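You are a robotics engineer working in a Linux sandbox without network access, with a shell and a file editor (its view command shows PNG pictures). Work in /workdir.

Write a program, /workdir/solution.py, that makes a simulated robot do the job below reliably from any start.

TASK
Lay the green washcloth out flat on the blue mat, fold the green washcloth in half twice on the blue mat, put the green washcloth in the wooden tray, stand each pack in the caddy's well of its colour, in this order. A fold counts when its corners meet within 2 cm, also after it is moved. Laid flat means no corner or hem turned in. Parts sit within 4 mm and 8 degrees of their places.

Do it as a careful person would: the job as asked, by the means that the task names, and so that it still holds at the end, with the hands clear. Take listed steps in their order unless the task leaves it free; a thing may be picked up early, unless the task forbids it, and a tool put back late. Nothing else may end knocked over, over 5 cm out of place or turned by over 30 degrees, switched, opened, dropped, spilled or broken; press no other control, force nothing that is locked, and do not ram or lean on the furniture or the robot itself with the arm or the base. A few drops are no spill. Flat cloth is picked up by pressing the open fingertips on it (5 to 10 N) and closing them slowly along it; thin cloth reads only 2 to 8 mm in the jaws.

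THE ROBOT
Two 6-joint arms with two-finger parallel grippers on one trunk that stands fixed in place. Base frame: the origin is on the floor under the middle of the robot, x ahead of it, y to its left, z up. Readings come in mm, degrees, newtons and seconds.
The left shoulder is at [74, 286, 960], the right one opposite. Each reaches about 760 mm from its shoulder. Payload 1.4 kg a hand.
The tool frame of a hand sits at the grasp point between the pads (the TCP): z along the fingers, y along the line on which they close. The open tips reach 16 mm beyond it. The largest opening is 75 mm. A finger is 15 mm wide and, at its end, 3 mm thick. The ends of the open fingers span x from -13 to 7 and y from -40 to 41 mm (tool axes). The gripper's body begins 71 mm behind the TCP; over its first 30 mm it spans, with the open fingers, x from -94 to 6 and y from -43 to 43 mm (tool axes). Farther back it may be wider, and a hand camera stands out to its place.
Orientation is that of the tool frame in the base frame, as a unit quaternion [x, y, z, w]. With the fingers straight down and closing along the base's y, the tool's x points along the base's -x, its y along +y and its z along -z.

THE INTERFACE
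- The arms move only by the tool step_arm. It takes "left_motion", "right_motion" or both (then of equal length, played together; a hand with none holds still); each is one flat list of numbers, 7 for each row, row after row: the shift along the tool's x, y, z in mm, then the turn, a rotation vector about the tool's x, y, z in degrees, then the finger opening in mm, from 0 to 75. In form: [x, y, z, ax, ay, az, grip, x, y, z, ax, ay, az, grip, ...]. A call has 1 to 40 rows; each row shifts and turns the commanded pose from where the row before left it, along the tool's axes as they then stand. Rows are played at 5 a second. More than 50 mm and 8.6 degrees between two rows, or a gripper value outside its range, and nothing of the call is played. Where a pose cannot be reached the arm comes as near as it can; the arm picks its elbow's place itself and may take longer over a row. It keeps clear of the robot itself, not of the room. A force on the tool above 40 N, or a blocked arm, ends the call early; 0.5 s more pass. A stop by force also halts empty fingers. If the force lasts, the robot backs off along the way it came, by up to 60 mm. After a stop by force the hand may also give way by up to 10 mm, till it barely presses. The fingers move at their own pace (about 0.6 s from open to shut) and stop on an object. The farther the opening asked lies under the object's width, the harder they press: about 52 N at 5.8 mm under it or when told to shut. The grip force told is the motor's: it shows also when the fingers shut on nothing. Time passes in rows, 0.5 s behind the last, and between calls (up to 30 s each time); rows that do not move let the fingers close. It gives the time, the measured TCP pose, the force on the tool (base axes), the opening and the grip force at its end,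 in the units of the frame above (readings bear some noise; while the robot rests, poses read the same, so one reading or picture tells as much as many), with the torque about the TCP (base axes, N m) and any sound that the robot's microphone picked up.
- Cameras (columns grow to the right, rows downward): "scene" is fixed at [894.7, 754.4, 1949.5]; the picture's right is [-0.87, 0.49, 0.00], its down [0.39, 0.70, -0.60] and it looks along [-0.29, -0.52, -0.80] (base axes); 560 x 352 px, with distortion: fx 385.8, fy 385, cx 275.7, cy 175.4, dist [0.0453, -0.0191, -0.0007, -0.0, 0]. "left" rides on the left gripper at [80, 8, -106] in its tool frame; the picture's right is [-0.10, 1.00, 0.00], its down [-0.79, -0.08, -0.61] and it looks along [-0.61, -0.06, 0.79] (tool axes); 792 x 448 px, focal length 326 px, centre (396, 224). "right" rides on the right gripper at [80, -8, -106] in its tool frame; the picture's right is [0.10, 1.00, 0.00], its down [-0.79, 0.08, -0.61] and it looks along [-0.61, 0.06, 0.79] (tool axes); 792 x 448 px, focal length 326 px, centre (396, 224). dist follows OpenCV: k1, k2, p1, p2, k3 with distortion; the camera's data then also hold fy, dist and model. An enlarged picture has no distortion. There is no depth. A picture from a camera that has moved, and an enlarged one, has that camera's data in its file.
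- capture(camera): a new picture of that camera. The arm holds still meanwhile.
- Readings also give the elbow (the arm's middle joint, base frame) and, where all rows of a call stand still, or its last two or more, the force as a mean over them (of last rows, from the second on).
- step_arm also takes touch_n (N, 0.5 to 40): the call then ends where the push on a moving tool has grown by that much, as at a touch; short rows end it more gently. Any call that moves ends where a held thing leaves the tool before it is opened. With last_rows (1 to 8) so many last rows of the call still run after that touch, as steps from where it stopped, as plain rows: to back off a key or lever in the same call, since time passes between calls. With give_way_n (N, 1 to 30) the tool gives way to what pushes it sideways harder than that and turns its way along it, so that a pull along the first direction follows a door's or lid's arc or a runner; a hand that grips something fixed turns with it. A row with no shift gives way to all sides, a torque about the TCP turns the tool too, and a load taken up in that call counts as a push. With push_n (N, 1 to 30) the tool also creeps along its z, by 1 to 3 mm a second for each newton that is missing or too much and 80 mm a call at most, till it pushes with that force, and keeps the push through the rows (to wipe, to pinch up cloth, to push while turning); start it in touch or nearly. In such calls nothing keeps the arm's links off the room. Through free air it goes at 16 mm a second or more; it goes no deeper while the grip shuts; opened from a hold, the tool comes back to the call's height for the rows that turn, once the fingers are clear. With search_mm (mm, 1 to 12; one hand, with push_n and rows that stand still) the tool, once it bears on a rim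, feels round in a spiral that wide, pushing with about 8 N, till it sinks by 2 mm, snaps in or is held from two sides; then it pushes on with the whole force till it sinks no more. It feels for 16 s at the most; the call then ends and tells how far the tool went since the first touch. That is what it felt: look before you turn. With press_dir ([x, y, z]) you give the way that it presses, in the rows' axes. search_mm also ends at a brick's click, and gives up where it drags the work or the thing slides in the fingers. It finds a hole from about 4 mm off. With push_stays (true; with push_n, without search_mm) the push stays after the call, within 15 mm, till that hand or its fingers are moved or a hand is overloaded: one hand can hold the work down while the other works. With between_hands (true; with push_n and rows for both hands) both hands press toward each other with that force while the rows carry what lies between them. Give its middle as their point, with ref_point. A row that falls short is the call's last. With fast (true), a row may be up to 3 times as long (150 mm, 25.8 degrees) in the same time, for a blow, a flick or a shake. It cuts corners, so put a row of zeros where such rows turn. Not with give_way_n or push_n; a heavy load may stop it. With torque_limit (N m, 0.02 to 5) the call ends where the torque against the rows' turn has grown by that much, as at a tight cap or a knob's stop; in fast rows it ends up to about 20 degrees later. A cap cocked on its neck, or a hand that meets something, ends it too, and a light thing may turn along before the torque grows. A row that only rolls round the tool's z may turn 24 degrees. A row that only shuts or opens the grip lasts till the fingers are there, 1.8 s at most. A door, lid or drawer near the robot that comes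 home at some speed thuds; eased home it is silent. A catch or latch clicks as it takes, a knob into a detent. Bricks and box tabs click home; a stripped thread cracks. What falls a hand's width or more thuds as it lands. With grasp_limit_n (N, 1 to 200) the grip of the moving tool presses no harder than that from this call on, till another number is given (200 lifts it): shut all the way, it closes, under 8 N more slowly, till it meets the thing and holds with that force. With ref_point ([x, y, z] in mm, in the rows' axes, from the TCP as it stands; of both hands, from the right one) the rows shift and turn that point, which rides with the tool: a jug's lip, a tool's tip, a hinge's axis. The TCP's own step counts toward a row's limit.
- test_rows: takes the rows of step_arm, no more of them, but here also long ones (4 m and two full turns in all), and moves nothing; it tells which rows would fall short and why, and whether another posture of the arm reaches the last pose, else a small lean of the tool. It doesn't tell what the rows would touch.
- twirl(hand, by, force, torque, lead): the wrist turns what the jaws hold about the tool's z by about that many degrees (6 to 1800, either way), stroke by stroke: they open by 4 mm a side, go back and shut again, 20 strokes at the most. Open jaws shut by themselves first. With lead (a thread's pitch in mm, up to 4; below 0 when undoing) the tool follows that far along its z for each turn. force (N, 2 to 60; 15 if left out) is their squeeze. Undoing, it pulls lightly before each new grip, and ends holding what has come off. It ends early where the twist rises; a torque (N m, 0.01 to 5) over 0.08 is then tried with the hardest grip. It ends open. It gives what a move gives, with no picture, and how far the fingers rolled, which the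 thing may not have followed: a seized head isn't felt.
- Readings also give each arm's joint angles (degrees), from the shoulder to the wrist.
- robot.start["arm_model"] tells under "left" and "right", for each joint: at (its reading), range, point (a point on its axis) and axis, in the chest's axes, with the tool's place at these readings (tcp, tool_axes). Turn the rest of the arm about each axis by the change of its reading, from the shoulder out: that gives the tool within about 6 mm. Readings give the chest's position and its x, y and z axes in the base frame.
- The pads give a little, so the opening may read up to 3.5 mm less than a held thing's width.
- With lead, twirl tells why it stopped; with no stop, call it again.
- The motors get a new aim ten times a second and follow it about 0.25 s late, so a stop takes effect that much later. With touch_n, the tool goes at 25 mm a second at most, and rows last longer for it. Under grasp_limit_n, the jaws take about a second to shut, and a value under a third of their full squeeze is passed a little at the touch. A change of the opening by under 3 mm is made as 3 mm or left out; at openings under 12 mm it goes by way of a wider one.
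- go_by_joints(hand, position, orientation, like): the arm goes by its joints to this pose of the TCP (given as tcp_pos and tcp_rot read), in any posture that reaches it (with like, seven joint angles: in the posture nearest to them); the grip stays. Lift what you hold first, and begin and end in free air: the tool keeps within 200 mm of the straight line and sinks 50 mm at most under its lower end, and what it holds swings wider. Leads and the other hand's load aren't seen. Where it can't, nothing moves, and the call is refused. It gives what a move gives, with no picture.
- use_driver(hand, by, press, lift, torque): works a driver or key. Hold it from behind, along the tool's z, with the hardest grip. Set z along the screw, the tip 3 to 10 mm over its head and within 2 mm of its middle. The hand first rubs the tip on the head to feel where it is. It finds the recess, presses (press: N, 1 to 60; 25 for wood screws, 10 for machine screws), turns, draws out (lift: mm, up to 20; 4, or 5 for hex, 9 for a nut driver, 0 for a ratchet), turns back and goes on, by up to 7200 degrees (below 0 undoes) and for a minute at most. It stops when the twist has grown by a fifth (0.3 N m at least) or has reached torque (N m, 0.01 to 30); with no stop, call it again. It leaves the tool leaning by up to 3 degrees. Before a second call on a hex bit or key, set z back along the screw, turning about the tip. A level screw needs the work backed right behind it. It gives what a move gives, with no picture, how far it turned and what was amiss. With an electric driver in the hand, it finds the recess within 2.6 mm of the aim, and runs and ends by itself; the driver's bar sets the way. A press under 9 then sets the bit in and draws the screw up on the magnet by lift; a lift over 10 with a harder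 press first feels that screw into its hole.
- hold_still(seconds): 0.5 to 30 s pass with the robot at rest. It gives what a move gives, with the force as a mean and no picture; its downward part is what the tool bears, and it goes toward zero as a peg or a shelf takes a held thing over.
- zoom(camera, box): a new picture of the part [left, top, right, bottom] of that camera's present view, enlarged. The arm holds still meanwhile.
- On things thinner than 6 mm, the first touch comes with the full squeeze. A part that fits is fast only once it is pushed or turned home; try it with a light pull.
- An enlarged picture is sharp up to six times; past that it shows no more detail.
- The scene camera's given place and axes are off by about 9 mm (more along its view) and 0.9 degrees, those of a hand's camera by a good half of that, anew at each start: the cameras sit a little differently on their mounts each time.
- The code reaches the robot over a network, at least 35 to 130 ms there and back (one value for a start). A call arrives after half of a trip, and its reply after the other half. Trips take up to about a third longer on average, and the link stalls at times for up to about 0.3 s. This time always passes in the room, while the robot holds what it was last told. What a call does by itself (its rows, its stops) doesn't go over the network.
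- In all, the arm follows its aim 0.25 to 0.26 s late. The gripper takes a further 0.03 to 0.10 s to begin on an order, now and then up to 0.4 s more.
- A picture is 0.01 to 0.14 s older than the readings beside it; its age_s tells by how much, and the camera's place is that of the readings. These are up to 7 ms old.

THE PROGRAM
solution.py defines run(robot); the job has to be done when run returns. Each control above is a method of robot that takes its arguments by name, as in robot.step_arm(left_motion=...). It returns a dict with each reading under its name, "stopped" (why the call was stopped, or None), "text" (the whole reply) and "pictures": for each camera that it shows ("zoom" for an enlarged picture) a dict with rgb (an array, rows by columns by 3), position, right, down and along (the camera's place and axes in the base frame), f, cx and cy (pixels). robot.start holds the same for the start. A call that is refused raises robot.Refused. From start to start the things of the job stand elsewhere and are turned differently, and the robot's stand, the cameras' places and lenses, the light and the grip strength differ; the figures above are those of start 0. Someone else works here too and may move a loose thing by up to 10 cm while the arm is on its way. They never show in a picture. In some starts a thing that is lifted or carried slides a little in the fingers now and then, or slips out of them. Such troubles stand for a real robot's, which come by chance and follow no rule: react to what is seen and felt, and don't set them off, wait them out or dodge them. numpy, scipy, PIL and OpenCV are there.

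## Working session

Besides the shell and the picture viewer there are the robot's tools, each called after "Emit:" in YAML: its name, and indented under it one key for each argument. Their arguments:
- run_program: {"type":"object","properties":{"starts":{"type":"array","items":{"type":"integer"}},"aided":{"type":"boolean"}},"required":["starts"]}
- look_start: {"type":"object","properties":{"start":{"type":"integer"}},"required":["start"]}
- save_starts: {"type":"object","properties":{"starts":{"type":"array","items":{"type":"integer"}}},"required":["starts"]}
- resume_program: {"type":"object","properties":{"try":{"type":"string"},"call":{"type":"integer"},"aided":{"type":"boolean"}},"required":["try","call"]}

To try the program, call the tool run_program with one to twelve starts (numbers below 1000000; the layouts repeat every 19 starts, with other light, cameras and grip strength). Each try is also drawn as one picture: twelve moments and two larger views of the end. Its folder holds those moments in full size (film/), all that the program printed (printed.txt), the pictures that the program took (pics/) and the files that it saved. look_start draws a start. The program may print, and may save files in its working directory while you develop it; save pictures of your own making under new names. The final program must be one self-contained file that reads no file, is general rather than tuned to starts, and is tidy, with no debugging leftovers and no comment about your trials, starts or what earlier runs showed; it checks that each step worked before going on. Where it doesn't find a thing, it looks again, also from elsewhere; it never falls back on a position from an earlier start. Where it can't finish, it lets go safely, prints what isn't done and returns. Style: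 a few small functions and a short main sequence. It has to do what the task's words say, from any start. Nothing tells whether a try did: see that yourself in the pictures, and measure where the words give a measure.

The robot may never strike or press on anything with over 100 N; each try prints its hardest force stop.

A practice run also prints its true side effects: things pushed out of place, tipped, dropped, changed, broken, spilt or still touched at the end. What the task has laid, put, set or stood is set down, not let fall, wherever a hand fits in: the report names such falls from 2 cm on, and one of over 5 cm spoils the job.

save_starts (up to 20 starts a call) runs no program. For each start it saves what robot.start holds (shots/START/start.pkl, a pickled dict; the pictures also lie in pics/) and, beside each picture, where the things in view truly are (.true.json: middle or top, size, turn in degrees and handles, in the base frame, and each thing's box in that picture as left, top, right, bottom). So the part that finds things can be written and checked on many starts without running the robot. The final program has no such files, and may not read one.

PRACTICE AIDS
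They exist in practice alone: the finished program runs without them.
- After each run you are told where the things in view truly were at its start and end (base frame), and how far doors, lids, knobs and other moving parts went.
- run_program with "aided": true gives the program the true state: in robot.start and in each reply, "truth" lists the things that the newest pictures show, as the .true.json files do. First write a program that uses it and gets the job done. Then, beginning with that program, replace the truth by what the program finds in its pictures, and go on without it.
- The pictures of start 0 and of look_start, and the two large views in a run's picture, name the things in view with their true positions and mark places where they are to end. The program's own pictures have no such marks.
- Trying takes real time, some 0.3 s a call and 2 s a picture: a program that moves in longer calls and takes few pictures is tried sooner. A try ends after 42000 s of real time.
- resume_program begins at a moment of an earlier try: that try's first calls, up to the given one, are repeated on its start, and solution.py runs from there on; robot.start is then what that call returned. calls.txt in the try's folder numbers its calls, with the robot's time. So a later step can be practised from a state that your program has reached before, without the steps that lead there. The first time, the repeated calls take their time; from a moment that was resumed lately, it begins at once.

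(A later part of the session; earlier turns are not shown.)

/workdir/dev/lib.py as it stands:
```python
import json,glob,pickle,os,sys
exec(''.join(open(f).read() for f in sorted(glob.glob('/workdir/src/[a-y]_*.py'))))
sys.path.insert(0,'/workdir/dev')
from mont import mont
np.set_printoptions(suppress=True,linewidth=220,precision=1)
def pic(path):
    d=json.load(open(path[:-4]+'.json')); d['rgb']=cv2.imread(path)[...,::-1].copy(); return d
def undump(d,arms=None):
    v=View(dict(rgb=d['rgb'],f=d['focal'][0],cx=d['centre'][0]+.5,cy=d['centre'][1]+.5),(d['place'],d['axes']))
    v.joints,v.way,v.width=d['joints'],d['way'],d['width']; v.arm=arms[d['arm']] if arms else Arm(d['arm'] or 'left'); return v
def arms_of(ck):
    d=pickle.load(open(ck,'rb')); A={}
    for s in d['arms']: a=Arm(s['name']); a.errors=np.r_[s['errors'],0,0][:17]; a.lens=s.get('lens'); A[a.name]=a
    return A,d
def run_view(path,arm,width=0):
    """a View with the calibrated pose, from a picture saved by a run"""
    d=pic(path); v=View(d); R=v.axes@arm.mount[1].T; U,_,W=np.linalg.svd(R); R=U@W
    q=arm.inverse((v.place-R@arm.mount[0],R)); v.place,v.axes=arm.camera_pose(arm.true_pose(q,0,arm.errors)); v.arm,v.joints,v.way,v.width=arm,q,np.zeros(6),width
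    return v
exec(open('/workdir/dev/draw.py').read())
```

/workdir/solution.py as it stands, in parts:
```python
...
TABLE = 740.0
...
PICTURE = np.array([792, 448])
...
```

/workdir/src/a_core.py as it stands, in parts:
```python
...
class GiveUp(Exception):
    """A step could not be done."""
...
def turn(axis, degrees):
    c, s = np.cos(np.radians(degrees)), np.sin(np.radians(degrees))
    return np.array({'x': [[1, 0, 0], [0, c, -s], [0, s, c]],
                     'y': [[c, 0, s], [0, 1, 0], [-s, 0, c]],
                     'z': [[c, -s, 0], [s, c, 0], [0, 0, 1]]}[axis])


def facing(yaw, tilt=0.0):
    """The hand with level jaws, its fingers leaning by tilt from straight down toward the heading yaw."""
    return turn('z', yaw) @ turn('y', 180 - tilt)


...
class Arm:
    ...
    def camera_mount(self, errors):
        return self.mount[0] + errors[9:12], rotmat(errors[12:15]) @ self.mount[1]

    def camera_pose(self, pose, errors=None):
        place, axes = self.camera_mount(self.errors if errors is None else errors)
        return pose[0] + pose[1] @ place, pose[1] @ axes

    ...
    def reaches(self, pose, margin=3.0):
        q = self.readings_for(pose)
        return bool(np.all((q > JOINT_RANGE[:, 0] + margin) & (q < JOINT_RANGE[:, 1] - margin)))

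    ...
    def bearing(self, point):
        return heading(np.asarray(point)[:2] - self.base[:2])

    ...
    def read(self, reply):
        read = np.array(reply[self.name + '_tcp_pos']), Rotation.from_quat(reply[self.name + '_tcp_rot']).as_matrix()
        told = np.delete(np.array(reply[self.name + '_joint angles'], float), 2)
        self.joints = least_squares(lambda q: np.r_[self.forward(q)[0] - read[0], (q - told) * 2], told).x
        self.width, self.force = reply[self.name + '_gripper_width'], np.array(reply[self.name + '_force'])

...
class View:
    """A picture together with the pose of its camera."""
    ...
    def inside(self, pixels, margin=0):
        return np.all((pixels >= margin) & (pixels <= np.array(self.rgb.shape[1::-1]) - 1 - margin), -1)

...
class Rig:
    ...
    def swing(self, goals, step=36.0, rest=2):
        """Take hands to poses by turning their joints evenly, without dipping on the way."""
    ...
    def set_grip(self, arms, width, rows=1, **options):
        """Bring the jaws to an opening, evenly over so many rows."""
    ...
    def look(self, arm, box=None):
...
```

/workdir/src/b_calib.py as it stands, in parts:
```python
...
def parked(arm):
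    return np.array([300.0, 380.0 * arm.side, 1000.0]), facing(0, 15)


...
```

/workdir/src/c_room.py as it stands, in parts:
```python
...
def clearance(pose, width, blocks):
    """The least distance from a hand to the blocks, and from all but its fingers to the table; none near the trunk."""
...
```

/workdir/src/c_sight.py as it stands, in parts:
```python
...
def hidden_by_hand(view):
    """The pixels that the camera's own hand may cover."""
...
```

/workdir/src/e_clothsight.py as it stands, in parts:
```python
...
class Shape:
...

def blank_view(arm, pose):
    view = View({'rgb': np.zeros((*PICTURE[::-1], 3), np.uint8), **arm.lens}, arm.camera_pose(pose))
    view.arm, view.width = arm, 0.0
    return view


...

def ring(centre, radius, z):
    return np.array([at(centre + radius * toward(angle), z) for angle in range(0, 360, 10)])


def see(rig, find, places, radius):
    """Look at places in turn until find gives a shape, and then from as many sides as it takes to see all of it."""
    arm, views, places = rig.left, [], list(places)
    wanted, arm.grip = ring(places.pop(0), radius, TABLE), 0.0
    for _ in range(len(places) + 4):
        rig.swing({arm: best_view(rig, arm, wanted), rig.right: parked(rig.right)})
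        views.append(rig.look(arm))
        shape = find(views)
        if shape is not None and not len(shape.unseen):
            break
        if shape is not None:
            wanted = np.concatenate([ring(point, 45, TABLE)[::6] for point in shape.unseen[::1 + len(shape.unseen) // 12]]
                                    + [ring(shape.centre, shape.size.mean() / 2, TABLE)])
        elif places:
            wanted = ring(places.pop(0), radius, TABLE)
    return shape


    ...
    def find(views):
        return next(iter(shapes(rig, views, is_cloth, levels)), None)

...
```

View /tmp/m.png

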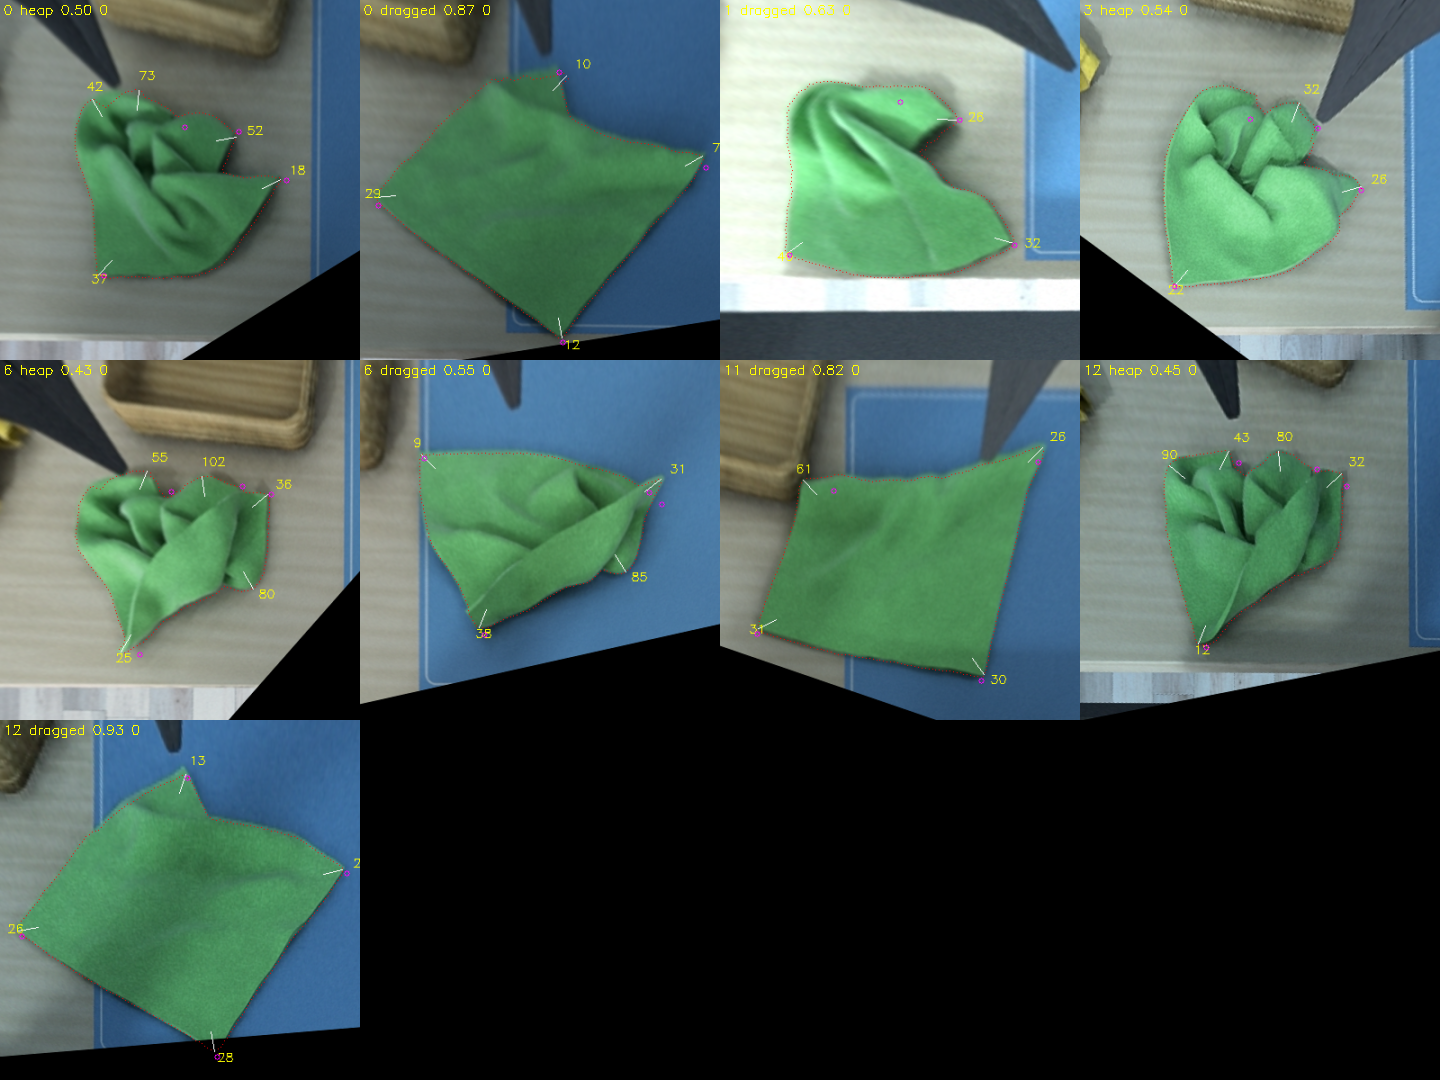

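```bash
cd /workdir && python3 - <<'EOF'
p='/workdir/src/e_clothsight.py'; s=open(p).read()
a=s.index("def blank_view"); b=s.index("def ring(")
s=s[:a]+'''def blank_view(arm, pose, width=0.0):
    view = View({'rgb': np.zeros((*PICTURE[::-1], 3), np.uint8), **arm.lens}, arm.camera_pose(pose))
    view.arm, view.width = arm, width
    return view


def best_view(rig, arm, points):
    """The pose from which a camera sees most of the points past shut or open fingers, from as steeply as may be."""
    view, opened = (blank_view(arm, parked(arm), width) for width in (0, 75))
    free, (place, axes) = ~hidden_by_hand(view) | ~hidden_by_hand(opened), arm.camera_mount(arm.errors)
    middle, options = (points.min(0) + points.max(0)) / 2, []
    for off, tilt, ahead, aside in itertools.product(range(-90, 91, 30), range(-30, 41, 10), (22, 28, 34), (-18, 0, 18)):
        R = facing(arm.bearing(middle) + off, tilt)
        ray, view.axes = R @ turn('y', -ahead) @ turn('x', aside)[:, 2], R @ axes
        for height in (280, 320, 360, 400, 440) if ray[2] < -0.5 else ():
            view.place = middle + ray * height / ray[2]
            pixels = view.pixels(points)
            columns, rows = pixels[view.inside(pixels, 6)].astype(int).T
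            cost = np.degrees(np.arccos(-ray[2])) + 0.02 * height + 0.04 * abs(off) + 0.1 * abs(aside)
            options.append((cost - 110 * free[rows, columns].sum() / len(points), (view.place - R @ place, R)))
    for _, pose in sorted(options, key=lambda option: option[0]):
        if pose[0][0] > 225 and arm.side * pose[0][1] > -90 and arm.reaches(pose, 5) and clearance(pose, 75, [rig.wall]) > 40:
            return pose
    raise GiveUp('a part of the table cannot be looked at')


'''+s[b:]
a=s.index("    arm, views, places = rig.left"); b=s.index("        if shape is not None:\n            wanted")
s=s[:a]+'''    arm, views, places = rig.left, [], list(places)
    wanted = ring(places.pop(0), radius, TABLE)
    for _ in range(len(places) + 4):
        arm.grip = 0.0
        rig.swing({arm: best_view(rig, arm, wanted), rig.right: parked(rig.right)})
        for width in (0, 75):
            if width:
                rig.set_grip([arm], width, rows=4)
            views.append(rig.look(arm))
            shape = find(views)
            if shape is not None and not len(shape.unseen):
                return shape
'''+s[b:]
open(p,'w').write(s)
p='/workdir/src/c_sight.py'; s=open(p).read()
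print(s.count("view = View({'rgb': np.zeros"))
EOF
python3 dev/t_c3.py | grep -v tray; sed -n 1,120p src/h_packs.py
```

```text
1
    heap 0.11 0.10 [527.3 239.6] view [407.6 261.5 970.1] -97 30 cam [ 414.2  279.6 1100. ] seen 0.89
    hover [ -0.4 -16.2   3.9]
    dragged 0.10 0.14 [547.2  54. ] view [406.  167.4 956.9] 3 0 cam [ 324.7  167.1 1060. ] seen 0.85
    dragged 0.11 0.10 [322.5 283.5] view [311.2 284.8 970.3] -94 30 cam [ 324.1  308.6 1100. ] seen 0.80
    heap 0.11 0.11 [480.2 402.3] view [382.1 321.1 978.6] -256 20 cam [ 384.3  286.6 1100. ] seen 0.67
    hover [-1.5  3.7  0.1]
    heap 0.11 0.09 [457.2 374.7] view [447.3 381.4 972.6] -79 30 cam [ 452.6  399.4 1100. ] seen 0.76
    hover [ 1.1 -2.2  1.1]
    dragged 0.10 0.11 [487.7  55.9] view [365.1  67.  977.4] 60 20 cam [ 338.6   37.7 1100. ] seen 0.66
    dragged 0.11 0.10 [411.6  27.1] view [324.   88.7 973. ] 52 30 cam [ 303.5   79.1 1100. ] seen 0.84
    heap 0.11 0.10 [387.3 313.4] view [387.8 316.8 939. ] -88 30 cam [ 386.3  335.8 1060. ] seen 0.81
    hover [-16.8  -5.9  -4. ]
    dragged 0.12 0.10 [448.9  47.4] view [320.1  71.5 984.1] 57 20 cam [ 298.9   37.8 1100. ] seen 0.75
# ---------------------------------------------------------------- standing the packs in their wells

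PACK_GRIP = 36.0        # newtons
PACKS_TOP = WELL_FLOOR + 110


def update_wells(packs, seen):
    """The wells keep their pattern: move it as a whole to where most of them were seen, and add the new ones."""
    pairs = [(pack.well, well) for pack, well in zip(packs, seen) if pack.well is not None and well is not None]
    if len(pairs) >= 3:
        old, new = (np.array(side) @ [1, 1j] for side in zip(*pairs))
        turns = [((new[j] - new[i]) / (old[j] - old[i]), i) for i, j in itertools.permutations(range(len(old)), 2)]
        agree = max((np.abs((old - old[i]) * spin / abs(spin) + new[i] - new) < 5 for spin, i in turns), key=np.sum)
        old, new = old[agree], new[agree]
        spin = np.exp(1j * np.angle(np.vdot(old - old.mean(), new - new.mean())))
        for pack in packs:
            if pack.well is not None and agree.sum() >= 3:
                moved = (pack.well @ [1, 1j] - old.mean()) * spin + new.mean()
                pack.well = np.array([moved.real, moved.imag])
    for pack, well in zip(packs, seen):
        pack.well = well if pack.well is None else pack.well


def take_stock(rig, packs):
    """Look over the table's right side, from more places while a pack or a well is missing."""
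    views = []
    for count, offset in enumerate(((-130, -340), (60, -350), (-170, -230), (-60, -60), (-180, -450), (200, -380), (150, -80))):
        views += survey(rig, rig.right, at(rig.mat[:2] + offset, CADDY_TOP), 2, 440)
        if count == 0 or not views:
            continue
        find_wall(rig, views)
        low, high = np.array([rig.mat[0] - 240, rig.wall.centre[1] + 1000]), rig.mat[:2] + [420, 170]
        update_wells(packs, [find_well(views, pack, low, high)[0] for pack in packs])
        for pack in packs:
            foot, axis, match = find_pack(views, pack, low, high)
            if match > 0.22 and axis[2] < 1:
                middle = foot + axis * pack.height / 2
                close = survey(rig, rig.right, middle, 3, 370)
                if len(close) > 1:
                    foot, axis, match = find_pack(close, pack, middle[:2] - 110, middle[:2] + 110)
            pack.foot, pack.axis = (foot, axis) if match > 0.22 else (None, None)
        if all(pack.foot is not None and pack.well is not None for pack in packs):
            return


def obstacles(rig, packs, but, caddy_top=CADDY_TOP):
    wells = np.array([pack.well for pack in packs if pack.well is not None])
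    along = np.linalg.svd(wells - wells.mean(0))[2][0]
    caddy = Block(wells.mean(0), caddy_top, (204, 152), heading(along))
    return [rig.wall, caddy] + [block for pack in packs if pack is not but for block in pack.blocks()]


def pose_cost(arm, pose, width, blocks):
    """How awkward and how tight it is to come down to a pose; infinite where the hand does not fit."""
    if not arm.reaches(pose, 4) or not arm.reaches(shifted(pose, UP * 35), 2):
        return np.inf
    room = clearance(pose, width, blocks)
    roll = abs(wrap(yaw_of(pose[1]) - arm.bearing(pose[0])))
    stretched = not arm.reaches(shifted(pose, at(toward(arm.bearing(pose[0])) * 20, 45)), 2)
    return np.inf if room < 2 else max(0, 17 - room) ** 2 / 2 + roll / 8 + 30 * stretched


def best_heading(arm, point, tilt, width, blocks):
    poses = [(point, facing(arm.bearing(point) + off, tilt)) for off in range(-105, 106, 15)]
    return min(((pose_cost(arm, pose, width, blocks), pose) for pose in poses), key=lambda item: item[0])


def plan_into_well(rig, packs, pack):
    """The cheapest way to take a standing pack to its well, as (cost, opening, grasp, release)."""
    arm, plans = rig.right, []
    around, at_well = obstacles(rig, packs, pack), obstacles(rig, packs, pack, CADDY_TOP - 14)
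    for tilt, height in itertools.product(range(0, 57, 7), {max(48, pack.shoulder - 8), max(48, pack.shoulder + 4)}):
        extra = tilt / 4 + (height > pack.shoulder) * 6
        if plans and min(plan[0] for plan in plans) < extra:
            continue
        second, release = best_heading(arm, at(pack.well, WELL_FLOOR + height), tilt, 2 * pack.radius + 9, at_well)
        for spare, dearer in ((18, 0), (10, 12)) if second < np.inf else ():
            first, grasp = best_heading(arm, pack.foot + UP * height, tilt, 2 * pack.radius + spare, around)
            plans.append((first + second + extra + dearer, 2 * pack.radius + spare, grasp, release))
    return min(plans, key=lambda plan: plan[0], default=(np.inf,))


def plan_off_its_side(rig, packs, pack):
    """The cheapest way to stand a fallen pack on the mat, or else to lay it there where it can be taken better."""
    arm, blocks, plans = rig.right, obstacles(rig, packs, pack), []
    spots = [np.array([x, y]) for x in np.arange(rig.mat[0] - 140, 500, 40) for y in rig.mat[1] + np.array([-70, 0, 70])]
    spot = max(spots, key=lambda p: min(130, *(b.distance(at(p, TABLE)) for b in blocks)) - abs(norm(p - arm.base[:2]) - 410))
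    width, rise = 2 * pack.radius + 16, np.degrees(np.arcsin(pack.axis[2]))
    for part, flip, tilt in itertools.product((0.6, 0.8, 0.35), (1, -1), range(-48, 49, 8)):
        point = pack.foot + pack.axis * part * pack.height + UP * max(0, 21 - pack.radius)
        grasp = point, facing(heading(flip * pack.axis), tilt)
        first = pose_cost(arm, grasp, width, blocks) + 100 * abs(part - 0.6)
        if first < np.inf:
            height = (point - pack.foot) @ pack.axis
            cost, release = best_heading(arm, at(spot, MAT_TOP + height), tilt + (90 - rise) * flip, width, blocks)
            plans.append((first + cost + 2 * max(0, abs(tilt + (90 - rise) * flip) - 40), width, grasp, release))
            for side in (-90, 90):
                release = at(spot, MAT_TOP + max(21, pack.radius)), facing(arm.bearing(spot) + side, tilt - rise * flip)
                plans.append((first + pose_cost(arm, release, width, blocks) + 300 + abs(tilt), width, grasp, release))
    return min(plans, key=lambda plan: plan[0], default=(np.inf,))


def next_move(rig, packs):
    """The pack to move next and its plan: far and right wells come first, and packs that are hemmed in last."""
    waiting = [pack for pack in packs if pack.foot is not None and pack.well is not None and not pack.seated]
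    options = []
    for rank, pack in enumerate(sorted(waiting, key=lambda pack: pack.well @ [-3, 1])):
        plan = (plan_into_well if pack.stands else plan_off_its_side)(rig, packs, pack)
        options.append((plan[0] + 25 * rank, pack, plan))
        if options[-1][0] < 25 * (rank + 1):
            break
    cost, pack, plan = min(options, key=lambda option: option[0], default=(np.inf, None, None))
    return (pack, *plan[1:]) if cost < np.inf else None


def lifted(arm, pose, z):
    return arm.leaned(shifted(pose, UP * max(0, z - pose[0][2])))


def grasp_pack(rig, pack, width, grasp):
```

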